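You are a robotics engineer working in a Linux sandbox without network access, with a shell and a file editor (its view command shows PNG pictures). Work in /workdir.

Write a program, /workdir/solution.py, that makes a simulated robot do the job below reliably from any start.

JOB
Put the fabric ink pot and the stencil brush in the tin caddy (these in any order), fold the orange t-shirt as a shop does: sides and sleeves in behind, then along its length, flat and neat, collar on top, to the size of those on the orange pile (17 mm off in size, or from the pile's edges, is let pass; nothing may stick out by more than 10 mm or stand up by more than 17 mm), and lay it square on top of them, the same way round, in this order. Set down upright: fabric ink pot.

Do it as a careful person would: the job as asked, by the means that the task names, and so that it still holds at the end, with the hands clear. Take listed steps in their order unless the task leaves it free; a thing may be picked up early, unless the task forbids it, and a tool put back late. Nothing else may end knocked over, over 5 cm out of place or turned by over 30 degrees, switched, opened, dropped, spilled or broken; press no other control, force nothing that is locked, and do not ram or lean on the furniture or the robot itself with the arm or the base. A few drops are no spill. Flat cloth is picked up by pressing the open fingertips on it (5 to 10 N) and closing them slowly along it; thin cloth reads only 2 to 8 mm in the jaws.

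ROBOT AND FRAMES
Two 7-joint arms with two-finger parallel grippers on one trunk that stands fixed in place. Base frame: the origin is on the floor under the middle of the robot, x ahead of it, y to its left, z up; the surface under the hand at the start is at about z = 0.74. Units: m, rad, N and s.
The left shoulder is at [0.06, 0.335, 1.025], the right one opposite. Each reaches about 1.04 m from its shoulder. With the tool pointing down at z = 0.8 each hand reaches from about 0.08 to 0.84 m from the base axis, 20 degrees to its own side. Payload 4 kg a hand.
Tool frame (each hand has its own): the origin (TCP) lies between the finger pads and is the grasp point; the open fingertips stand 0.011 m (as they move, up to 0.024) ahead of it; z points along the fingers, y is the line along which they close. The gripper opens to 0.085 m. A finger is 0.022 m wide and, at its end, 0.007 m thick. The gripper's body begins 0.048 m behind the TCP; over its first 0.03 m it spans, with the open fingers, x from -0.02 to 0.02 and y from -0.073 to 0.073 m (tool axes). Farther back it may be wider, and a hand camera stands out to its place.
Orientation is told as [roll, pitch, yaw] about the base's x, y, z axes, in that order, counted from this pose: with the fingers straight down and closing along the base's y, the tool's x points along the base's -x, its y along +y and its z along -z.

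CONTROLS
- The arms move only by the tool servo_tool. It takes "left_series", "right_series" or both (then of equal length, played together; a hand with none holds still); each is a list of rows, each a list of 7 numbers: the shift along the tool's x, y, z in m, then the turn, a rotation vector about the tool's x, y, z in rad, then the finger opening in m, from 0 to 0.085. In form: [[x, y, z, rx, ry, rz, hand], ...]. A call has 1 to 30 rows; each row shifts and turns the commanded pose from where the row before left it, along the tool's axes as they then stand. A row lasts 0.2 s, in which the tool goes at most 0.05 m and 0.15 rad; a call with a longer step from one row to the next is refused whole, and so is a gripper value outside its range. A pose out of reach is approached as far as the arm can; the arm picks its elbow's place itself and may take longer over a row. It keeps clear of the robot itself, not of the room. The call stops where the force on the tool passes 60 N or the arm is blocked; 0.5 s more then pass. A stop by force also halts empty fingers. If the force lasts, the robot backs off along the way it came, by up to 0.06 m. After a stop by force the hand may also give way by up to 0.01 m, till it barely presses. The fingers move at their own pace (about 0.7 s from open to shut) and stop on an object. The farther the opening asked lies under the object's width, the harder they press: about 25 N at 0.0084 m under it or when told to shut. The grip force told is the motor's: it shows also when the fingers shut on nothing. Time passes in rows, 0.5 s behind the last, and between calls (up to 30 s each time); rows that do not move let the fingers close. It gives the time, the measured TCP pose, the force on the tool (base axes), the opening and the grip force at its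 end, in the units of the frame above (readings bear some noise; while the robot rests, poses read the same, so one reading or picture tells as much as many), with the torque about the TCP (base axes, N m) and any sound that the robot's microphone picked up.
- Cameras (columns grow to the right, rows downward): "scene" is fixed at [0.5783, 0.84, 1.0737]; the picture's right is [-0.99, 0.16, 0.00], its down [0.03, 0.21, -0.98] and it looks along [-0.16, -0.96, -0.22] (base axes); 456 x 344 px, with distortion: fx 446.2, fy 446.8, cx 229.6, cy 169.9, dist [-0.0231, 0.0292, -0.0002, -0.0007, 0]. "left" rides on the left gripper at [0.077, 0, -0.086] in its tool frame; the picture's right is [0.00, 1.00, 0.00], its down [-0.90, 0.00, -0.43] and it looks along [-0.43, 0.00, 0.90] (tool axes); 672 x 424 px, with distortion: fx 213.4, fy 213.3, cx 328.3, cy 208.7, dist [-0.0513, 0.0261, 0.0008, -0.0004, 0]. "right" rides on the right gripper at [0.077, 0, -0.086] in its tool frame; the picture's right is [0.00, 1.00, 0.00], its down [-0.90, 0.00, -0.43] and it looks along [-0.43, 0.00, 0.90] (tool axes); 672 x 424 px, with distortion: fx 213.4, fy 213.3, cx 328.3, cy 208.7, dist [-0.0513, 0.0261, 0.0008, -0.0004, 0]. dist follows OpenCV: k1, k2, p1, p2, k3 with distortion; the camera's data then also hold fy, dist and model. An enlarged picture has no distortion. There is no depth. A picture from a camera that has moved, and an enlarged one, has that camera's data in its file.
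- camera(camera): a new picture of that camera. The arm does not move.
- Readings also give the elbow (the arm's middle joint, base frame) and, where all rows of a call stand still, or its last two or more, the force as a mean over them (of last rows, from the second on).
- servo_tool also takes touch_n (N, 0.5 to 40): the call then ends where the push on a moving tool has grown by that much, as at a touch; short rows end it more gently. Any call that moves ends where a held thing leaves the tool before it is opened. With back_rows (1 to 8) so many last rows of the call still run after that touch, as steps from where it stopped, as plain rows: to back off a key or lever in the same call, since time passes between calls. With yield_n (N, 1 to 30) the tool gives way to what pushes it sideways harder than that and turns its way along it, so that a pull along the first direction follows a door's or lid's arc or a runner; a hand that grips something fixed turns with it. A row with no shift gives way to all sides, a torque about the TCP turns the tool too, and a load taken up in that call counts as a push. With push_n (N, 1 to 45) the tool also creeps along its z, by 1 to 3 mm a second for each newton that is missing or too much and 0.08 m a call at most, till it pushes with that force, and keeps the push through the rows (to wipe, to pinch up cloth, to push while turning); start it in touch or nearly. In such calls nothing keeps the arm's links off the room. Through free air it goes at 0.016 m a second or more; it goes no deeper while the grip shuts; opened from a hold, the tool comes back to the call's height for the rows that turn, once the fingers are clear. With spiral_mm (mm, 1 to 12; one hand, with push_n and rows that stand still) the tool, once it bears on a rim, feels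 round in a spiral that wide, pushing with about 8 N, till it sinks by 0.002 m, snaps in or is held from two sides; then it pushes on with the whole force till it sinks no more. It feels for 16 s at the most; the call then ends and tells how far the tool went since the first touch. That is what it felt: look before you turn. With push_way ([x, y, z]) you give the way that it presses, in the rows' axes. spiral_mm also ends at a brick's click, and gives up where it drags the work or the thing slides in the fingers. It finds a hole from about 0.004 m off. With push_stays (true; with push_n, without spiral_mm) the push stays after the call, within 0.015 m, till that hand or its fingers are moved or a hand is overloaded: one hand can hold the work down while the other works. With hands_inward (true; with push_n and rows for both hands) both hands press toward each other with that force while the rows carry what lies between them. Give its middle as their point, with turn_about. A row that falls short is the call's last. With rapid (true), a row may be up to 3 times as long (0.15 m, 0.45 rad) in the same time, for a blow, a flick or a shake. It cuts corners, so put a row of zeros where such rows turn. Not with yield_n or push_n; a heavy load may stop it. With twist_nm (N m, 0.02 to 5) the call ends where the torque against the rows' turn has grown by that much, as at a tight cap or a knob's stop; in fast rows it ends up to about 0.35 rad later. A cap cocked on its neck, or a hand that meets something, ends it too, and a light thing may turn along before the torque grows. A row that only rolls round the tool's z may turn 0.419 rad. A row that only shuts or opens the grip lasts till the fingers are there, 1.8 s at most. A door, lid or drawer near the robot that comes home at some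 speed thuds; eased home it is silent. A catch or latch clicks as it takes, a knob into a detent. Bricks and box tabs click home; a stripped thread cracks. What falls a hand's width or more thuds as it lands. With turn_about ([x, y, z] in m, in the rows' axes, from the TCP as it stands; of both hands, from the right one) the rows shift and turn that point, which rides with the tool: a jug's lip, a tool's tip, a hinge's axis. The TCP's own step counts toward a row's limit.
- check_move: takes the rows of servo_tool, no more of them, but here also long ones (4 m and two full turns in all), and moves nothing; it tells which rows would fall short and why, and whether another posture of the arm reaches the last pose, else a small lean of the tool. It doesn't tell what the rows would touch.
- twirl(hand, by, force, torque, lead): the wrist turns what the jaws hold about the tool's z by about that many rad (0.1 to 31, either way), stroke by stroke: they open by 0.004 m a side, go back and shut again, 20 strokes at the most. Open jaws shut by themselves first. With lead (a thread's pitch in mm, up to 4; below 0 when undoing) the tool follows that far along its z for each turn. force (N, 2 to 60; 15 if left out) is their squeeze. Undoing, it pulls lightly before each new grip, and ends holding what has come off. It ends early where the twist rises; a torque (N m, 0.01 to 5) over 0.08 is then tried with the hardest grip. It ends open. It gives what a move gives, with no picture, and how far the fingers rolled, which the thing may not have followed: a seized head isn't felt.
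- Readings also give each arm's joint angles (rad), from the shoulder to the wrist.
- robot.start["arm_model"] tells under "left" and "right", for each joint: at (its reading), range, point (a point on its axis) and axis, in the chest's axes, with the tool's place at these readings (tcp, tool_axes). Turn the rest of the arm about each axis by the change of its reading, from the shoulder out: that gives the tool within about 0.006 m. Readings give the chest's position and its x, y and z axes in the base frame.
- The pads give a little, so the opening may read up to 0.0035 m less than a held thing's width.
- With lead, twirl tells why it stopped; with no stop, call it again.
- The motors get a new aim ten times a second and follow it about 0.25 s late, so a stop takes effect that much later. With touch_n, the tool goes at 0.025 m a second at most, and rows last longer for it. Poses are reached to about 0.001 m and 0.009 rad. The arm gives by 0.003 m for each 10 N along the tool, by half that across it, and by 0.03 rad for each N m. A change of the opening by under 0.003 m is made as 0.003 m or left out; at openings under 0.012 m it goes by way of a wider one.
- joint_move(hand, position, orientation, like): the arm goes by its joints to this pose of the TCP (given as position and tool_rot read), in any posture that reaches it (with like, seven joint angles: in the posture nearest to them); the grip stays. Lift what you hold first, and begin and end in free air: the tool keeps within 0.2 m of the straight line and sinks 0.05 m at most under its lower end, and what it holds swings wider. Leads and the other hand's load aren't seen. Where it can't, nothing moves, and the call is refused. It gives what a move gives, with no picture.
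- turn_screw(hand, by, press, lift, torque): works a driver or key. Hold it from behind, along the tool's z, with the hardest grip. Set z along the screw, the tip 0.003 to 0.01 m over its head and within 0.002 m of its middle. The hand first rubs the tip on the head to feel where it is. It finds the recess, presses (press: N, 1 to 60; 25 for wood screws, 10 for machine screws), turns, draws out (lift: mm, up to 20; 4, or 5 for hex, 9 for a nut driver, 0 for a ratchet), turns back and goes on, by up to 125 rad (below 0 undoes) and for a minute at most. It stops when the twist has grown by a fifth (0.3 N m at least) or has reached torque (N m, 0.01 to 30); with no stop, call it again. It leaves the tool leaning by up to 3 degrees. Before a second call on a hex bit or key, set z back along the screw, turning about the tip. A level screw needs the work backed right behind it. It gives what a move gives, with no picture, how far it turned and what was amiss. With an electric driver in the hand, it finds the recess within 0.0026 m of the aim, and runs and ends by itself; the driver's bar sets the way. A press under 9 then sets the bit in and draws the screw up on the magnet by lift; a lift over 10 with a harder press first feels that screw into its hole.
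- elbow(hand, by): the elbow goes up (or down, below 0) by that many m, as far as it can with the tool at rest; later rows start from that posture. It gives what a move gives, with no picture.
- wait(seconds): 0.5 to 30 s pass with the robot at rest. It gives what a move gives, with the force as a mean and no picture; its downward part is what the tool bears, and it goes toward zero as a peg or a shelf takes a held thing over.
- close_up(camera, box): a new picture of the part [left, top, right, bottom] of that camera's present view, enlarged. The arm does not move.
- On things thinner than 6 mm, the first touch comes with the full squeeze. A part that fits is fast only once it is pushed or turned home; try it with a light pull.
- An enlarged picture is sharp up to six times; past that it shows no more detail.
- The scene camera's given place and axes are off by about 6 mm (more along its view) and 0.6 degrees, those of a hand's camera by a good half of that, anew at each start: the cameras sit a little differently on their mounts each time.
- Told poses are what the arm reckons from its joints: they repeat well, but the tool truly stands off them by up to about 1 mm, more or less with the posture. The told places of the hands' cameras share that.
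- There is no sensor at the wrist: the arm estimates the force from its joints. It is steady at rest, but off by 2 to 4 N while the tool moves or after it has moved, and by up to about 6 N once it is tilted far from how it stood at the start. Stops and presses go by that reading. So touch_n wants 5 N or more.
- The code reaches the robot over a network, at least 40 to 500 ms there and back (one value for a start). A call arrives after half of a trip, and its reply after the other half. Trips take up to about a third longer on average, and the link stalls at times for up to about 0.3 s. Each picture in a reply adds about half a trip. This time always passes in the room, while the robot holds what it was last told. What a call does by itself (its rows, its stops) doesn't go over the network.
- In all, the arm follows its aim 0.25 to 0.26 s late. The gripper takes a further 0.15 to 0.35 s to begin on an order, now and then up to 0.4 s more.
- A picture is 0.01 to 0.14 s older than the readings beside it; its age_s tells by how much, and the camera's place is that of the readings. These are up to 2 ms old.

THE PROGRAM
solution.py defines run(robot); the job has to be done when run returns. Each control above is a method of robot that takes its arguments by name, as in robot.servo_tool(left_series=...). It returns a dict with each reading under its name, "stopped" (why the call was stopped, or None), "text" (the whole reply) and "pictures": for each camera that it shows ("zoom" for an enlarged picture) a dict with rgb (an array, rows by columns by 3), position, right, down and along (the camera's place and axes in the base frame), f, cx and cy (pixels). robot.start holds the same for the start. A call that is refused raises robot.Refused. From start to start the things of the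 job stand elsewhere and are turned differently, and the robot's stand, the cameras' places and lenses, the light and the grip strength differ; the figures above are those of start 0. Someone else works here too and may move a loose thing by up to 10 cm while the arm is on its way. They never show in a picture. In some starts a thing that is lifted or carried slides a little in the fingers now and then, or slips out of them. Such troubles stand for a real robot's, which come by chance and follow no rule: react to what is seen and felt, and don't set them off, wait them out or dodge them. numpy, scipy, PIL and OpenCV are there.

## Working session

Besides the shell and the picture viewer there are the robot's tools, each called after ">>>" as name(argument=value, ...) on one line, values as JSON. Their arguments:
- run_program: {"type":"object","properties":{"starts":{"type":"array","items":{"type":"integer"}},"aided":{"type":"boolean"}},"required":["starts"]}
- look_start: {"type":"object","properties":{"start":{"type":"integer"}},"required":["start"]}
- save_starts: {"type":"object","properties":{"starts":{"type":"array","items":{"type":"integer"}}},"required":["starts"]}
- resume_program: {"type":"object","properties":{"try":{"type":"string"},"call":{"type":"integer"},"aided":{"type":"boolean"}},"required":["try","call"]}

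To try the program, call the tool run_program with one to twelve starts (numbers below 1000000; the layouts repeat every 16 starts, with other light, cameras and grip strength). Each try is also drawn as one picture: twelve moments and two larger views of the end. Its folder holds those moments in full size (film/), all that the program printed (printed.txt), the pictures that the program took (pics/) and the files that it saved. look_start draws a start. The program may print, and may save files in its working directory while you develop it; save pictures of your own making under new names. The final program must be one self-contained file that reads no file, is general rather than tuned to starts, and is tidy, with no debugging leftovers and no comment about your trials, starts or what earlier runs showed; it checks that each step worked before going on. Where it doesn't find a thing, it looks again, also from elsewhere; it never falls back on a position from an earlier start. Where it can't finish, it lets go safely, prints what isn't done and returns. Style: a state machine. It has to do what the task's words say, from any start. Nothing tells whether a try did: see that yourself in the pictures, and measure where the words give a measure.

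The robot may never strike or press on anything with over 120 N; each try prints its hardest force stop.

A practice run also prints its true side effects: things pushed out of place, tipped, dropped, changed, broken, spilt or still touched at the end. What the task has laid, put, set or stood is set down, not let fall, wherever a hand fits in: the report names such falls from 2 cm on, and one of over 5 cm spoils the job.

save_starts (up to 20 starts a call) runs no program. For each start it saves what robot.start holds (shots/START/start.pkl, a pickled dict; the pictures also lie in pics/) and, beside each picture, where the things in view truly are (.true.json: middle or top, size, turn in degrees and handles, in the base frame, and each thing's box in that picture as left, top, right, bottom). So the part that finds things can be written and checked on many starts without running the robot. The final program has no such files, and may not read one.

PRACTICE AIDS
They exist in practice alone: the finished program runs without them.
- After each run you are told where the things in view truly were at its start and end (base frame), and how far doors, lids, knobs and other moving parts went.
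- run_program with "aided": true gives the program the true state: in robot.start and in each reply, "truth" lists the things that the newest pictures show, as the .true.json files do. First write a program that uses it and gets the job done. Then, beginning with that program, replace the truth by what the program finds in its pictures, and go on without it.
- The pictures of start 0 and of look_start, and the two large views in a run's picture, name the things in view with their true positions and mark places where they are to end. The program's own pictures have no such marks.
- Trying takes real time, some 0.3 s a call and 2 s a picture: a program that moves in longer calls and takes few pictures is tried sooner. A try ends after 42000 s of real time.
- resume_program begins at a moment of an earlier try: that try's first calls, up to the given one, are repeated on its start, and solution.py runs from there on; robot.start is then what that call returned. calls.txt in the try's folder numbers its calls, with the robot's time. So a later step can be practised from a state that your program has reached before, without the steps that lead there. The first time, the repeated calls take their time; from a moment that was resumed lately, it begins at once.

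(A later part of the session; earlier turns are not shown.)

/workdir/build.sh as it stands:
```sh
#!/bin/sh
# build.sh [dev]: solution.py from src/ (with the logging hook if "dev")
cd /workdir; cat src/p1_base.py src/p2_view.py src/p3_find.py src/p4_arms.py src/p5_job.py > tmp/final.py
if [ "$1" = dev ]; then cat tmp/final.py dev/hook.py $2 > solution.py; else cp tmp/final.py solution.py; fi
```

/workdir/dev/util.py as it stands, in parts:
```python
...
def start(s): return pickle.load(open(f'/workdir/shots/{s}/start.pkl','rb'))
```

```bash
cd /workdir; cat dev/lib0.py dev/ev.py dev/util.py dev/mont.py dev/e12.py; ./build.sh; python3 dev/offline.py 0 5 13 8 2>&1 | tail -80
```

```text
import numpy as np, cv2, time, json, pickle
from scipy.spatial.transform import Rotation as Rot
R0=np.diag([-1.0,1.0,-1.0])
def rpy(r=0,p=0,y=0): return Rot.from_euler('xyz',[r,p,y]).as_matrix()@R0
def down(yaw=0,pitch=0,roll=0):
    """yaw about the tool's own axis first, then lean in base axes (degrees)"""
    return Rot.from_euler('zyx',np.radians([yaw,pitch,roll])).as_matrix()@R0
def rx(a): return Rot.from_euler('x',a,degrees=True).as_matrix()
def ry(a): return Rot.from_euler('y',a,degrees=True).as_matrix()
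def tcp(tip,R): return np.array(tip,float)-R[:,2]*0.0225
def thing(b,name):
    return [t for t in b.last['truth'] if t['name']==name]
class Bot:
    def __init__(s,robot):
        s.r=robot; s.last=robot.start; s.grip={h:min(0.085,robot.start[h+'_grip_width']) for h in ('left','right')}
        s.t0=time.time(); s.n=0; s.cams=dict(robot.start['pictures'])
    def pose(s,h): return np.array(s.last[h+'_position']),rpy(*s.last[h+'_tool_rot'])
    def log(s,tag=''):
        d=s.last
        print=lambda *a: open('log.txt','a').write(' '.join(map(str,a))+'\n')
        print(f"[{s.n}] t={d['clock']:.1f} real={time.time()-s.t0:.0f} {tag}",(d['stopped'] or '')[:90])
        for h in ('left','right'):
            if s.show is None or h in s.show:
                print('   ',h[0],np.round(d[h+'_position'],3),'F',d[h+'_wrist_force'],'w',d[h+'_grip_width'],'gf',d[h+'_grasp_force'],'el',np.round(d[h+'_elbow'],2),'q',np.round(d[h+'_joint angles'],1))
        for l in d['text'].split('\n'):
            if 'reach' in l or 'sound' in l or 'short' in l: print('    !!',l[:230])
    show=None
    def truth(s,name='orange t-shirt'):
        for t in s.last.get('truth',[]) or []:
            if t['name']==name: open('log.txt','a').write('    TRUTH '+str({k:v for k,v in t.items() if k in('corners','top_z','own_corners','neck')})+'\n')
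    def call(s,f,tag='',**k):
        r=getattr(s.r,f)(**k); s.n+=1
        s.last={**s.last,**r}
        s.show=[h for h in ('left','right') if h+'_series' in k or k.get('hand')==h]
        if tag is not None: s.log(f+' '+tag)
        return r
    def pic(s,c):
        s.cams[c]=s.call('camera',tag=None,camera=c)['pictures'][c]; return s.cams[c]
    def path(s,wps,v=0.04,w=0.13):
        """wps: list of dict hand->(p,R,g), optional 'n','v'. returns per-hand list of poses"""
        hands=[h for h in ('left','right') if any(h in x for x in wps)]
        cur={h:(*s.pose(h),s.grip[h]) for h in hands}; out={h:[] for h in hands}
        for x in wps:
            tg={}
            for h in hands:
                t=x.get(h,(None,None,None)); tg[h]=tuple(cur[h][i] if t[i] is None else (np.array(t[i],float) if i<2 else t[i]) for i in range(3))
            n=x.get('n',1)
            for h in hands:
                n=max(n,int(np.ceil(np.linalg.norm(tg[h][0]-cur[h][0])/x.get('v',v)-1e-9)),int(np.ceil(Rot.from_matrix(cur[h][1].T@tg[h][1]).magnitude()/w-1e-9)))
            for h in hands:
                rv=Rot.from_matrix(cur[h][1].T@tg[h][1]).as_rotvec()
                for i in range(1,n+1):
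                    a=i/n
                    out[h].append((cur[h][0]+a*(tg[h][0]-cur[h][0]),cur[h][1]@Rot.from_rotvec(a*rv).as_matrix(),cur[h][2]+a*(tg[h][2]-cur[h][2])))
                cur[h]=tg[h]
        return out
    def go(s,*wps,tag='',v=0.04,**opt):
        P=s.path(wps,v=v); n=len(next(iter(P.values())))
        for i in range(0,n,30):
            k={}
            for h,L in P.items():
                p,R=s.pose(h); rows=[]
                for q,Q,g in L[i:i+30]:
                    d=R.T@(q-p); rv=Rot.from_matrix(R.T@Q).as_rotvec()
                    d*=min(1,0.0499/(np.linalg.norm(d)+1e-12)); rv*=min(1,0.149/(np.linalg.norm(rv)+1e-12))
                    rows.append([*map(float,d),*map(float,rv),float(np.clip(g,0,0.085))]); p=p+R@d; R=R@Rot.from_rotvec(rv).as_matrix()
                k[h+'_series']=rows; s.grip[h]=rows[-1][6]
            r=s.call('servo_tool',tag=tag,**k,**opt)
            if r['stopped']: break
        return r
    def spin(s,**by):
        n=int(np.ceil(max(abs(np.radians(a)) for a in by.values())/0.41))
        return s.call('servo_tool',tag='spin',**{h+'_series':[[0,0,0,0,0,-float(np.radians(a))/n,s.grip[h]]]*n for h,a in by.items()})
    def zoom(s,c,P,m=10):
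        p=s.cams[c]; d=np.array(P)-p['position']; z=d@p['along']
        u=p['f']*(d@p['right'])/z+p['cx']; v=p['f']*(d@p['down'])/z+p['cy']; H,W=p['rgb'].shape[:2]
        return s.call('close_up',tag=None,camera=c,box=[int(max(0,u.min()-m)),int(max(0,v.min()-m)),int(min(W,u.max()+m)),int(min(H,v.max()+m))])['pictures']['zoom']
    def fk(s,h,q):
        m=s.r.start['arm_model'][h]; C=np.array(s.r.start['chest position']); R=np.eye(3); t=np.zeros(3); pts=[]
        for i in range(7):
            p=np.array(m['point'][i]); pts.append(R@p+t+C)
            Q=cv2.Rodrigues(np.array(m['axis'][i])*(q[i]-m['at'][i]))[0]
            t=R@(p-Q@p)+t; R=R@Q
        return R@np.array(m['tcp'])+t+C, R@np.array(m['tool_axes']).T, np.array(pts)
    def ik(s,h,p,R,sw=0):
        from scipy.optimize import least_squares
        def f(q):
            a,B,P=s.fk(h,q); u=P[5]-P[1]; u/=np.linalg.norm(u); side=np.cross([0,0,1],u); side/=np.linalg.norm(side); up=np.cross(u,side)
            e=P[3]-P[1]
            return np.r_[a-p,0.3*cv2.Rodrigues(B.T@R)[0].ravel(),0.1*(np.arctan2(e@side,e@up)-np.radians(sw))]
        q0=np.array([0,0.7,0,1.4,0,1.0,0.]); r=least_squares(f,q0,max_nfev=60,bounds=([-3,-2.1,-3,0.05,-3,0.02,-6],[3,2.1,3,2.5,3,2.0,6]))
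        return (r.x+np.pi)%(2*np.pi)-np.pi,np.linalg.norm(r.fun[:6])
    def jump(s,h,p,R,sw=0):
        q,e=s.ik(h,np.array(p,float),R,sw)
        return s.call('joint_move',tag=f'like {np.round(q,1)} e={e:.4f}',hand=h,position=[float(v) for v in p],orientation=[float(v) for v in Rot.from_matrix(R@R0).as_euler('xyz')],like=[float(v) for v in q])
def rz(a): return Rot.from_euler('z',a,degrees=True).as_matrix()
def box(x0,x1,y0,y1,z0,z1): return [[x,y,z] for x in(x0,x1) for y in(y0,y1) for z in(z0,z1)]
def must(b,*wps,**k):
    r=b.go(*wps,**k)
    for h in ('left','right'):
        t=[w[h][0] for w in wps if h in w and w[h][0] is not None]
        if t and np.linalg.norm(b.pose(h)[0]-t[-1])>0.018:
            b.pic('scene'); raise RuntimeError('fell short '+h+' '+str(t[-1]))
    return r
def pinch(b,op,hands=('left','right'),f=7):
    b.go({**{h:(None,None,op) for h in hands},'n':2},{**{h:(None,None,0.0) for h in hands},'n':3},push_n=f,tag='pinch')
def clear(b):
    T={t['name']:t for t in b.last['truth'] if 'centre' in t}
    cad=np.array(T['tin caddy']['centre']); pot=np.array(T['fabric ink pot']['centre']); br=np.array(T['stencil brush']['centre'])
    A=rz(90)@ry(-15)@down(180); B=ry(-15)@down(180)
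    b.jump('right',[0.5,-0.2,0.98],down(200),5); b.jump('left',[0.42,0.42,1.0],down(180),0)
    g=pot+[0,0,0.012]; t=cad+[0.01,0.04,0]; t[2]=g[2]+0.004
    must(b,{'right':(g+[0,0,0.08],A,0.07)},{'right':(g,A,0.07),'v':0.02},{'right':(None,None,0.035),'n':1},{'right':(g+[0,0,0.06],A,None)},{'right':(t+[0,0,0.06],B,None)},{'right':(t,B,None),'v':0.015},{'right':(None,None,0.066),'n':1},{'right':(t+[-0.03,0,0.13],B,None)},tag=None)
    A=rz(50)@ry(-30)@down(180); B=ry(-30)@down(180)
    g=br+[0,0,0.025]; t=cad+[0.01,-0.035,0]; t[2]=g[2]+0.0035
    must(b,{'right':(g+[0,0,0.1],A,0.06)},tag=None)
    must(b,{'right':(g,A,0.06),'v':0.02},{'right':(None,None,0.012),'n':1},{'right':(g+[0,0,0.07],A,None)},tag=None)
    must(b,{'right':(t+[0,0,0.07],B,None)},{'right':(t,B,None),'v':0.015},{'right':(None,None,0.05),'n':1},{'right':(t+[-0.04,0,0.1],B,None)},{'right':([0.5,-0.2,0.98],down(180),0.085)},tag='cleared')
def which(robot,table):
    for k,(x,y) in table.items():
        if abs(robot.start['left_position'][0]-x)<0.002 and abs(robot.start['left_position'][1]-y)<0.002: return k
STARTS={0:(0.4375,0.1415),1:(0.5208,0.1579),2:(0.4539,0.0742),4:(0.4544,0.0711),6:(0.5267,0.1335),7:(0.5246,0.1404),11:(0.5288,0.1247)}
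import sys,glob,cv2,numpy as np; sys.path.insert(0,'/workdir/dev')
from util import *
def tile(d,extra=0):
    f=sorted(glob.glob(d+'/pics/*_right.png'))[-1]; p=loadpic(f)
    im=ortho(p,0.803,0.39,0.69,-0.51,-0.21,0.001)
    im=np.ascontiguousarray(im); c=lambda x,y:(int(round((-0.21-y)*1000)),int(round((0.69-x)*1000)))
    cv2.rectangle(im,c(0.6505,-0.2655),c(0.4215,-0.4545),(0,255,0),1)
    cv2.putText(im,d.split('/')[-1],(2,12),0,0.45,(0,0,255),1); out=[im]
    for z in sorted(glob.glob(d+'/pics/*_zoom.png'))[::-1][:1+extra]:
        a=cv2.imread(z)[:,:,::-1]; k=min(360/a.shape[1],300/a.shape[0]); a=cv2.resize(a,None,fx=k,fy=k,interpolation=cv2.INTER_AREA)
        out.append(np.pad(a,((0,300-a.shape[0]),(0,360-a.shape[1]),(0,0))))
    o=np.hstack(out); return np.pad(o,((0,0),(0,301+360*(1+extra)-o.shape[1]),(0,0)))
if __name__=='__main__':
    ex=int(sys.argv[2]) if len(sys.argv)>2 else 0; n=3 if ex==0 else 2
    T=[tile(d,ex) for d in sorted(glob.glob(f'runs/{sys.argv[1]}_start*'),key=lambda s:int(s.split('start')[1]))]
    T+=[np.zeros_like(T[0])]*(-len(T)%n)
    save('tmp/m.png',np.vstack([np.hstack(T[i:i+n]) for i in range(0,len(T),n)]))
import numpy as np, cv2, json, pickle
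def project(pic, P):
    P=np.asarray(P,float); d=P-np.asarray(pic['position'])
    z=d@np.asarray(pic['along']); z=np.where(z>1e-3,z,np.nan)
    x=d@np.asarray(pic['right'])/z; y=d@np.asarray(pic['down'])/z
    k1,k2,p1,p2,k3=pic.get('dist',[0]*5) if pic.get('dist') is not None else [0]*5
    r2=x*x+y*y; g=1+r2*(k1+r2*(k2+r2*k3))
    xd=x*g+2*p1*x*y+p2*(r2+2*x*x); yd=y*g+p1*(r2+2*y*y)+2*p2*x*y
    return np.stack([pic['f']*xd+pic['cx'],pic.get('fy',pic['f'])*yd+pic['cy']],-1)
def ortho(pic,z,x0=0.3,x1=1.0,y0=-0.6,y1=0.5,res=0.001):
    xs=np.arange(x1,x0,-res); ys=np.arange(y1,y0,-res)
    X,Y=np.meshgrid(xs,ys,indexing='ij')
    uv=np.nan_to_num(project(pic,np.stack([X,Y,np.full_like(X,z)],-1)),nan=-10).astype(np.float32)
    return cv2.remap(pic['rgb'],uv[...,0],uv[...,1],cv2.INTER_CUBIC)
def grid(img,x1=1.0,y1=0.5,res=0.001,step=0.05):
    img=img.copy(); h,w=img.shape[:2]
    ov=img.copy()
    for x in np.arange(np.floor(x1/step)*step,x1-h*res,-step):
        r=int(round((x1-x)/res)); cv2.line(ov,(0,r),(w,r),(0,255,255),1); cv2.putText(img,f'{x:.2f}',(0,r-2),0,0.4,(0,0,255),1);cv2.putText(ov,f'{x:.2f}',(0,r-2),0,0.4,(0,0,255),1)
    for y in np.arange(np.floor(y1/step)*step,y1-w*res,-step):
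        c=int(round((y1-y)/res)); cv2.line(ov,(c,0),(c,h),(0,255,255),1); cv2.putText(img,f'{y:.2f}',(c+2,12),0,0.35,(0,0,255),1);cv2.putText(ov,f'{y:.2f}',(c+2,12),0,0.35,(0,0,255),1)
    return cv2.addWeighted(img,0.7,ov,0.3,0)
def loadpic(png):
    p=json.load(open(png[:-4]+'.json'))
    p={k:(np.array(v) if isinstance(v,list) else v) for k,v in p.items()}
    p['rgb']=cv2.imread(png)[:,:,::-1].copy(); return p
def save(name,rgb): cv2.imwrite(name,np.ascontiguousarray(rgb[:,:,::-1]))
def start(s): return pickle.load(open(f'/workdir/shots/{s}/start.pkl','rb'))
import sys,cv2,numpy as np
def mont(files,out,cols=3,w=660):
    ims=[]
    for f in files:
        a=cv2.imread(f); a=cv2.resize(a,(w,int(a.shape[0]*w/a.shape[1])),interpolation=cv2.INTER_CUBIC if w>a.shape[1] else cv2.INTER_AREA)
        cv2.putText(a,f.split('/')[-1],(4,14),0,0.5,(255,0,0),1); ims.append(a)
    rows=[]
    for i in range(0,len(ims),cols):
        r=ims[i:i+cols]; h=max(a.shape[0] for a in r)
        r=[np.pad(a,((0,h-a.shape[0]),(0,0),(0,0))) for a in r]+[np.zeros((h,w,3),np.uint8)]*(cols-len(r))
        rows.append(np.hstack(r))
    cv2.imwrite(out,np.vstack(rows))
if __name__=='__main__': mont(sys.argv[3:],'/workdir/tmp/m.png',int(sys.argv[1]),int(sys.argv[2]))
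def ori(turn=0,tilt=0,lean=0,yaw=180): return rz(turn)@rx(tilt)@ry(-lean)@down(yaw)
CAM=np.array([0.077,0,-0.086])
def cam(p,turn=0,g=0.085):
    R=rz(turn)@ori(0,0,8); return (np.array(p)-R@CAM,R,g)
def run(robot):
    b=Bot(robot); D={}; T={}
    def shot(k,c,box=None):
        D[k]=b.pic(c); D[k]['tool']=b.pose(c)
        for t in b.last.get('truth',[]):
            if 'centre' in t: T[t['name']+('' if 'fold' not in t['name'] else str(t['centre'][2]>0.76))]=t
        if box: D[k+'z']=b.call('close_up',tag=None,camera=c,box=box)['pictures']['zoom']; D[k+'z']['tool']=b.pose(c)
    l=cam([0.63,0.2,1.22]); r=cam([0.63,-0.17,1.22])
    b.jump('right',*r[:2],-5); b.jump('left',*l[:2],10)
    shot('L1','left'); shot('R1','right',[150,0,520,260])
    br=T['stencil brush']; pot=np.array(T['fabric ink pot']['centre']); p=np.array(br['centre'])
    A=down(180)
    b.go({'left':(p+[0,0,0.1],A,0.06)}); shot('L2','left')
    b.go({'left':([0.42,0.42,1.05],A,0.085),'right':cam([0.53,-0.05,1.08],-90)}); shot('R2','right')
    b.go({'right':cam([0.56,0.0,1.08],0)}); shot('R3','right')
    b.go({'right':cam([0.56,0.0,1.08],90)}); shot('R4','right')
    b.go({'right':cam([0.58,-0.2,1.1],0)},{'right':cam([0.6,-0.36,1.1],-90)}); shot('R5','right')
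    b.go({'right':cam([0.55,-0.34,1.08],0)}); shot('R6','right')
    b.go({'right':cam([0.73,-0.34,1.08],0)}); shot('R7','right')
    b.go({'right':(pot+[0,0,0.1],ori(90),0.075)}); shot('R8','right')
    if br['tilt']<45:
        A=rz(50)@ry(-30)@down(180)
        b.go({'right':([0.52,-0.1,0.95],A,0.06)},{'right':(p+[0,0,0.025]-A[:,2]*0.085,A,0.06)}); shot('R9','right')
    pickle.dump((D,T),open('survey.pkl','wb'))
  survey         t=22 column=0.144 | l [ 0.7  0.3  1.3  1.7 -0.3  1.3  0.6] r [ 1.2  0.9  1.3  1.  -0.8  1.7 -1.6]
  approach       t=39 step=0.361 | l [ 0.7  0.3  1.3  1.7 -0.3  1.3  0.6] r [ 1.6 -0.   1.   1.5  0.2  1.4 -0.6]
  approach       t=43 step=0.312 | l [ 0.7  0.3  1.3  1.7 -0.3  1.3  0.6] r [ 0.5  0.6  0.8  1.8 -0.8  1.1  2.2]
  locate         t=69 column=0.146 step=0.306 | l [ 1.9  0.3  2.1  1.6 -0.3  1.4  0.1] r [ 1.8  0.5  2.   1.5 -0.5  1.5  0.1]
  approach       t=71 column=0.146 | l [ 1.9 -0.3  1.9  1.7  0.3  1.3 -0.1] r [ 1.8  0.5  2.   1.5 -0.5  1.5  0.1]
  approach       t=75 column=0.108 | l [ 1.9 -0.3  1.9  1.7  0.3  1.3 -0.1] r [ 1.2  1.1  1.   0.8 -1.   1.3  0.4]
  pinch_first_si t=103 column=0.079 | l [ 1.9 -0.3  1.9  1.7  0.3  1.3 -0.1] r [ 1.7  0.6  1.8  1.2 -0.6  1.6 -0.2]
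  pinch_first_si t=109 column=0.079 | l [ 1.9 -0.3  1.9  1.7  0.3  1.3 -0.1] r [ 0.8  0.7 -0.1  1.5  0.3  0.9 -1.1]
  pinch_first_si t=118 arm=0.117 | l [ 0.2  1.1 -0.6  0.8  0.8  1.   2.4] r [ 0.8  0.7 -0.1  1.5  0.3  0.9 -1.1]
  pinch_middle   t=178 armgrip=0.084 | l [ 0.5  0.8 -0.8  2.   1.6  1.1 -2.3] r [ 0.4  0.8 -0.4  1.4  0.5  0.9 -0.9]
  pinch_middle   t=180 armgrip=0.084 | l [ 0.6  1.  -0.7  2.   1.8  1.1 -2.5] r [ 0.4  0.9 -0.3  1.5  0.6  0.7 -1. ]
  pinch_middle   t=182 armgrip=0.084 | l [ 0.6  1.  -0.7  2.   1.8  1.1 -2.5] r [ 0.4  0.9 -0.3  1.5  0.6  0.7 -1. ]
  hang_over_pile t=188 grip=0.016 step=0.508 | l [ 0.4  1.2 -1.4  0.9  1.2  0.7  0.6] r [-0.2  0.3 -0.1  1.6  0.   0.6 -1.5]
  lay_on_pile    t=192 grip=0.016 rq6=0.136 | l [ 0.4  1.2 -1.   1.5  1.8  0.4 -0.6] r [ 0.2  0.4  0.3  2.3  0.4  0.1 -1.9]
  release        t=194 rq6=0.136 | l [ 0.3  1.2 -1.   1.6  1.8  0.3 -0.6] r [ 0.4  0.5  0.4  2.2  0.5  0.3 -2.1]
layout 0 t=204 ['r90/15', 'r51/15']
  approach       t=39 step=0.306 | l [ 0.7  0.3  1.3  1.7 -0.3  1.3  0.6] r [ 1.4 -0.   0.9  1.5  0.2  1.4 -0.6]
  approach       t=43 step=0.309 | l [ 0.7  0.3  1.3  1.7 -0.3  1.3  0.6] r [ 0.4  0.6  0.8  1.8 -0.7  1.1  2.3]
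  locate         t=68 column=0.140 | l [ 1.4 -0.1  0.9  1.6  0.3  1.4 -0.5] r [ 1.8  0.5  2.   1.5 -0.5  1.5  0.1]
  approach       t=71 column=0.140 step=0.314 | l [ 0.7  0.3  1.3  1.7 -0.3  1.3  0.6] r [ 1.8  0.5  2.   1.5 -0.5  1.5  0.1]
  approach       t=74 column=0.111 | l [ 0.7  0.3  1.3  1.7 -0.3  1.3  0.6] r [ 1.3  1.   1.1  1.2 -0.9  1.2  0.5]
  pinch_first_si t=101 column=0.084 | l [ 0.7  0.3  1.3  1.7 -0.3  1.3  0.6] r [ 1.8  0.6  1.9  1.4 -0.6  1.6 -0.1]
  pinch_first_si t=109 column=0.084 | l [ 0.7  0.3  1.3  1.7 -0.3  1.3  0.6] r [ 0.8  0.6 -0.1  1.6  0.3  0.8 -1. ]
  pinch_first_si t=115 arm=0.154 | l [ 0.3  1.2 -0.5  0.6  0.8  1.1  2.4] r [ 0.8  0.6 -0.1  1.6  0.3  0.8 -1. ]
  fold_first_sid t=130 rq6=0.145 | l [ 0.5  0.7 -0.3  1.9  0.7  0.6  0.2] r [ 0.1  0.6 -0.1  2.2  0.6  0.2  0.8]
  pinch_middle   t=175 armgrip=0.084 | l [ 0.6  0.8 -0.8  1.8  1.5  1.1 -2.2] r [ 0.3  0.7 -0.4  1.5  0.5  0.9 -0.9]
  pinch_middle   t=177 armgrip=0.084 | l [ 0.7  1.  -0.7  1.8  1.7  1.1 -2.4] r [ 0.3  0.8 -0.3  1.6  0.6  0.6 -1. ]
  pinch_middle   t=178 armgrip=0.084 | l [ 0.7  1.  -0.7  1.8  1.7  1.1 -2.4] r [ 0.3  0.8 -0.3  1.6  0.6  0.6 -1. ]
  hang_over_pile t=184 grip=0.016 step=0.354 | l [ 0.5  1.2 -1.4  0.6  1.2  0.8  0.7] r [-0.3  0.3 -0.1  1.6 -0.1  0.7 -1.3]
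  lay_on_pile    t=188 grip=0.016 rq6=0.119 | l [ 0.5  1.2 -0.9  1.4  1.6  0.4 -0.5] r [-0.   0.4  0.3  2.3  0.2  0.1 -1.6]
  release        t=191 rq6=0.119 | l [ 0.4  1.2 -1.   1.4  1.6  0.3 -0.4] r [ 0.2  0.5  0.5  2.2  0.4  0.3 -1.9]
layout 5 t=201 ['r90/15', 'r47/15']
  survey         t=26 step=0.312 | l [ 0.7  0.3  1.3  1.7 -0.3  1.3  0.6] r [ 1.   1.   1.2  0.8 -0.8  1.7 -1.6]
  approach       t=44 step=0.342 | l [ 0.7  0.3  1.3  1.7 -0.3  1.3  0.6] r [ 1.8 -0.1  1.2  1.5  0.2  1.4 -0.6]
  approach       t=48 step=0.362 | l [ 0.7  0.3  1.3  1.7 -0.3  1.3  0.6] r [ 0.4  0.7  0.7  1.5 -0.8  1.2  2.1]
  locate         t=100 column=0.138 step=0.301 | l [ 2.2  0.2  2.1  1.6 -0.1  1.3 -0.1] r [ 1.9  0.3  1.9  1.5 -0.3  1.4 -0.1]
  pinch_first_si t=146 arm=0.058 | l [ 0.3  1.3 -0.5  0.3  0.7  1.2  2.7] r [ 0.8  0.8 -0.1  1.3  0.2  1.  -1. ]
  pinch_first_si t=148 arm=0.134 | l [ 0.3  1.4 -0.5  0.5  0.7  1.   2.6] r [ 0.8  0.9 -0.1  1.4  0.3  0.7 -1. ]
  pinch_first_si t=150 arm=0.143 | l [ 0.3  1.4 -0.5  0.5  0.7  1.   2.6] r [ 0.8  0.9 -0.1  1.4  0.3  0.7 -1. ]
  fold_first_sid t=156 arm=0.150 llim=0.000 err=0.031 | l [ 0.3  0.8 -0.2  0.7  0.6  1.1  1. ] r [ 0.1  0.7 -0.4  0.9  0.5  1.   1.1]
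  pinch_middle   t=206 armgrip=0.084 | l [ 0.4  0.8 -0.8  1.9  1.6  1.1 -2.2] r [ 0.4  0.8 -0.3  1.2  0.4  1.  -0.8]
  pinch_middle   t=208 armgrip=0.084 | l [ 0.5  1.  -0.7  1.9  1.8  1.1 -2.4] r [ 0.4  1.  -0.3  1.3  0.5  0.8 -0.9]
  pinch_middle   t=210 armgrip=0.084 | l [ 0.5  1.  -0.7  1.9  1.8  1.1 -2.4] r [ 0.4  1.  -0.3  1.3  0.5  0.8 -0.9]
  hang_over_pile t=215 grip=0.016 step=0.418 | l [ 0.4  1.3 -1.4  0.6  1.2  0.8  0.9] r [-0.1  0.4 -0.   1.5  0.   0.7 -1.5]
  lay_on_pile    t=219 grip=0.016 | l [ 0.4  1.2 -1.   1.4  1.6  0.4 -0.3] r [ 0.1  0.5  0.3  2.2  0.3  0.2 -1.8]
layout 13 t=232 ['r90/15', 'l-17/15', 'r-25/15']
  survey         t=11 wall=-0.504 | l [ 0.2  0.3 -0.4  1.4  0.1  1.5  2.5] r [ 1.9 -0.1  1.3  1.5  0.3  1.4 -0.6]
  survey         t=26 column=0.144 | l [ 0.7  0.3  1.3  1.7 -0.3  1.3  0.6] r [ 1.2  0.9  1.3  1.  -0.8  1.7 -1.6]
  approach       t=43 step=0.367 | l [ 0.7  0.3  1.3  1.7 -0.3  1.3  0.6] r [ 1.5 -0.   1.   1.5  0.2  1.4 -0.6]
  approach       t=47 step=0.301 | l [ 0.7  0.3  1.3  1.7 -0.3  1.3  0.6] r [ 0.5  0.6  0.8  1.7 -0.8  1.1  2.1]
  locate         t=73 step=0.316 | l [ 1.9  0.3  2.1  1.6 -0.3  1.4  0.1] r [ 1.8  0.4  2.   1.5 -0.4  1.5  0.1]
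  approach       t=78 step=0.453 | l [ 0.4  0.6  0.8  1.7 -0.9  1.   1.6] r [ 0.6  0.5  1.3  1.2 -0.5  1.7  0.6]
  carry_across   t=91 column=0.140 | l [ 1.3  1.2  1.   1.1 -0.9  1.  -0. ] r [ 0.6  0.5  1.3  1.2 -0.5  1.7  0.6]
  set_down       t=92 column=0.140 | l [ 1.3  1.2  0.9  1.2 -0.9  1.   0. ] r [ 0.6  0.5  1.3  1.2 -0.5  1.7  0.6]
  set_down       t=94 column=0.141 | l [ 1.3  1.2  0.9  1.2 -0.9  1.   0. ] r [ 0.6  0.5  1.3  1.2 -0.5  1.7  0.6]
  set_down       t=96 column=0.118 | l [ 1.4  1.   1.   1.2 -0.8  1.1 -0. ] r [ 0.6  0.5  1.3  1.2 -0.5  1.7  0.6]
  locate         t=100 column=0.090 | l [ 2.   0.3  2.1  1.6 -0.2  1.4  0. ] r [ 1.9  0.3  1.9  1.5 -0.3  1.4 -0. ]
  approach       t=105 column=0.135 | l [ 2.  -0.3  2.1  1.7  0.2  1.3  0. ] r [ 1.3  0.7  1.3  2.  -0.8  0.8 -0.1]
  pinch_first_si t=146 arm=0.110 | l [ 0.2  1.1 -0.6  0.8  0.8  1.   2.4] r [ 0.8  0.7 -0.1  1.5  0.3  0.9 -1.1]
  pinch_middle   t=206 armgrip=0.084 | l [ 0.5  0.8 -0.8  2.   1.6  1.1 -2.3] r [ 0.4  0.8 -0.4  1.4  0.5  0.9 -0.9]
  pinch_middle   t=208 armgrip=0.084 | l [ 0.6  1.  -0.7  2.   1.8  1.1 -2.5] r [ 0.4  0.9 -0.3  1.5  0.6  0.7 -1. ]
  pinch_middle   t=209 armgrip=0.084 | l [ 0.6  1.  -0.7  2.   1.8  1.1 -2.5] r [ 0.4  0.9 -0.3  1.5  0.6  0.7 -1. ]
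  hang_over_pile t=215 grip=0.016 step=0.508 | l [ 0.4  1.2 -1.4  0.9  1.3  0.7  0.6] r [-0.2  0.3 -0.   1.6  0.   0.6 -1.5]
  lay_on_pile    t=219 grip=0.016 rq6=0.125 | l [ 0.4  1.2 -1.   1.6  1.9  0.4 -0.7] r [ 0.2  0.4  0.3  2.3  0.4  0.1 -1.9]
  release        t=222 rq6=0.125 | l [ 0.3  1.2 -1.   1.6  1.9  0.3 -0.6] r [ 0.4  0.5  0.4  2.2  0.5  0.3 -2.1]
layout 8 t=231 ['r90/15', 'l-43/15', 'r-25/15']
```

View /workdir/start0/pics/000_scene.png

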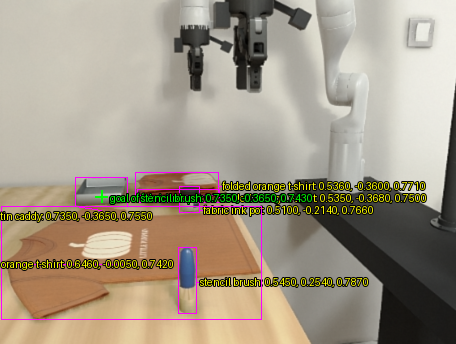

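```bash
cd /workdir; python3 - <<'E'
import json,numpy as np,pickle
for n in range(16):
    T={t['name']+str(t['centre'][2]>0.76 if 'fold' in t['name'] else ''):t for c in('scene','left','right') for t in json.load(open(f'/workdir/shots/{n}/pics/000_{c}.true.json'))['things'] if 'centre' in t}
    S=pickle.load(open(f'shots/{n}/start.pkl','rb'))
    p=T['fabric ink pot']; b=T['stencil brush']
    print(n,'pot',p['centre'][:2],'brush',b['centre'][:2],b['yaw'],b['tilt'],'| L',np.round(S['left_position'],2),np.round(S['left_joint angles'],1),'R',np.round(S['right_position'],2),np.round(S['right_joint angles'],1))
print(S['arm_model']['left']['range'])
print(T.keys())
E
```

```text
0 pot [0.51, -0.214] brush [0.545, 0.254] -113.0 0 | L [0.44 0.14 1.06] [-0.1  0.4 -0.8  1.5  0.3  1.4  2.4] R [ 0.48 -0.33  1.03] [ 0.8  0.5  1.3  1.6 -0.5  1.4 -2.6]
1 pot [0.573, -0.209] brush [0.595, 0.273] -57.0 0 | L [0.52 0.16 0.98] [ 0.   0.5 -0.5  1.4  0.3  1.2  2.6] R [ 0.51 -0.39  1.08] [ 0.5  0.5  1.1  1.4 -0.4  1.5 -2.6]
2 pot [0.564, -0.206] brush [0.5, 0.181] -96.0 0 | L [0.45 0.07 1.07] [ 0.4  0.4 -0.3  1.3  0.1  1.5  2.5] R [ 0.46 -0.38  1.08] [ 0.7  0.3  1.1  1.5 -0.3  1.5 -2.7]
3 pot [0.559, -0.208] brush [0.562, 0.296] 133.0 90 | L [0.5  0.2  1.05] [-0.2  0.5 -0.7  1.4  0.3  1.4  2.6] R [ 0.47 -0.27  1.02] [-0.5  0.4 -1.   1.6  0.4  1.3  2.6]
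4 pot [0.505, -0.214] brush [0.465, 0.197] -119.0 0 | L [0.45 0.07 1.07] [ 0.3  0.4 -0.4  1.3  0.2  1.5  2.4] R [ 0.46 -0.35  1.02] [ 0.8  0.4  1.1  1.7 -0.4  1.3 -2.7]
5 pot [0.499, -0.257] brush [0.542, 0.18] -120.0 0 | L [0.45 0.09 1.08] [ 0.3  0.4 -0.4  1.3  0.1  1.5  2.5] R [ 0.48 -0.4   1.03] [ 0.7  0.6  1.4  1.6 -0.6  1.5 -2.4]
6 pot [0.48, -0.205] brush [0.587, 0.258] -116.0 0 | L [0.53 0.13 1.01] [ 0.1  0.6 -0.5  1.3  0.3  1.4  2.5] R [ 0.48 -0.26  1.01] [-0.5  0.5 -1.   1.6  0.4  1.3  2.6]
7 pot [0.479, -0.207] brush [0.573, 0.186] -126.0 0 | L [0.52 0.14 0.99] [ 0.   0.6 -0.6  1.4  0.3  1.3  2.5] R [ 0.5  -0.28  0.97] [-0.5  0.6 -1.   1.6  0.5  1.2  2.6]
8 pot [0.526, -0.217] brush [0.608, 0.306] 137.0 90 | L [0.44 0.12 1.08] [ 0.2  0.3 -0.4  1.4  0.1  1.5  2.5] R [ 0.55 -0.29  0.97] [-0.4  0.7 -0.9  1.4  0.6  1.3  2.6]
9 pot [0.559, -0.206] brush [0.61, 0.287] -83.0 90 | L [0.42 0.18 1.06] [-0.1  0.3 -0.7  1.6  0.2  1.4  2.6] R [ 0.42 -0.2   1.07] [-0.5  0.4 -1.2  1.6  0.4  1.5  2.4]
10 pot [0.493, -0.269] brush [0.478, 0.168] -58.0 0 | L [0.45 0.07 1.04] [ 0.4  0.4 -0.3  1.4  0.1  1.4  2.4] R [ 0.48 -0.38  1.08] [ 0.6  0.4  1.1  1.5 -0.3  1.5 -2.7]
11 pot [0.54, -0.206] brush [0.565, 0.238] -105.0 0 | L [0.53 0.12 1.02] [ 0.1  0.6 -0.6  1.3  0.3  1.4  2.5] R [ 0.5  -0.33  0.99] [ 0.7  0.5  1.1  1.6 -0.5  1.3 -2.7]
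12 pot [0.56, -0.204] brush [0.536, 0.324] -72.0 90 | L [0.43 0.17 1.06] [-0.   0.3 -0.6  1.5  0.1  1.4  2.6] R [ 0.49 -0.24  0.99] [-0.5  0.6 -1.1  1.6  0.5  1.3  2.5]
13 pot [0.578, -0.208] brush [0.535, 0.266] -17.0 90 | L [0.5  0.21 0.99] [-0.1  0.5 -0.6  1.5  0.3  1.2  2.6] R [ 0.46 -0.29  1.06] [-0.6  0.4 -1.1  1.5  0.3  1.4  2.7]
14 pot [0.481, -0.212] brush [0.523, 0.214] 153.0 90 | L [0.44 0.12 1.04] [ 0.1  0.4 -0.5  1.5  0.2  1.3  2.5] R [ 0.5  -0.34  1.05] [ 0.7  0.5  1.1  1.5 -0.4  1.5 -2.7]
15 pot [0.513, -0.206] brush [0.615, 0.241] -26.0 90 | L [0.43 0.16 1.08] [-0.   0.3 -0.6  1.5  0.2  1.4  2.5] R [ 0.55 -0.3   0.98] [-0.4  0.6 -0.9  1.4  0.5  1.3  2.7]
[[-3.05433, 3.05433], [-2.19911, 2.19911], [-3.05433, 3.05433], [0.03491, 2.53073], [-3.05433, 3.05433], [-2.04204, 2.04204], [-3.05433, 3.05433]]
dict_keys(['fabric ink pot', 'stencil brush', 'orange t-shirt', 'folded orange t-shirtTrue', 'folded orange t-shirtFalse', 'tin caddy'])
```

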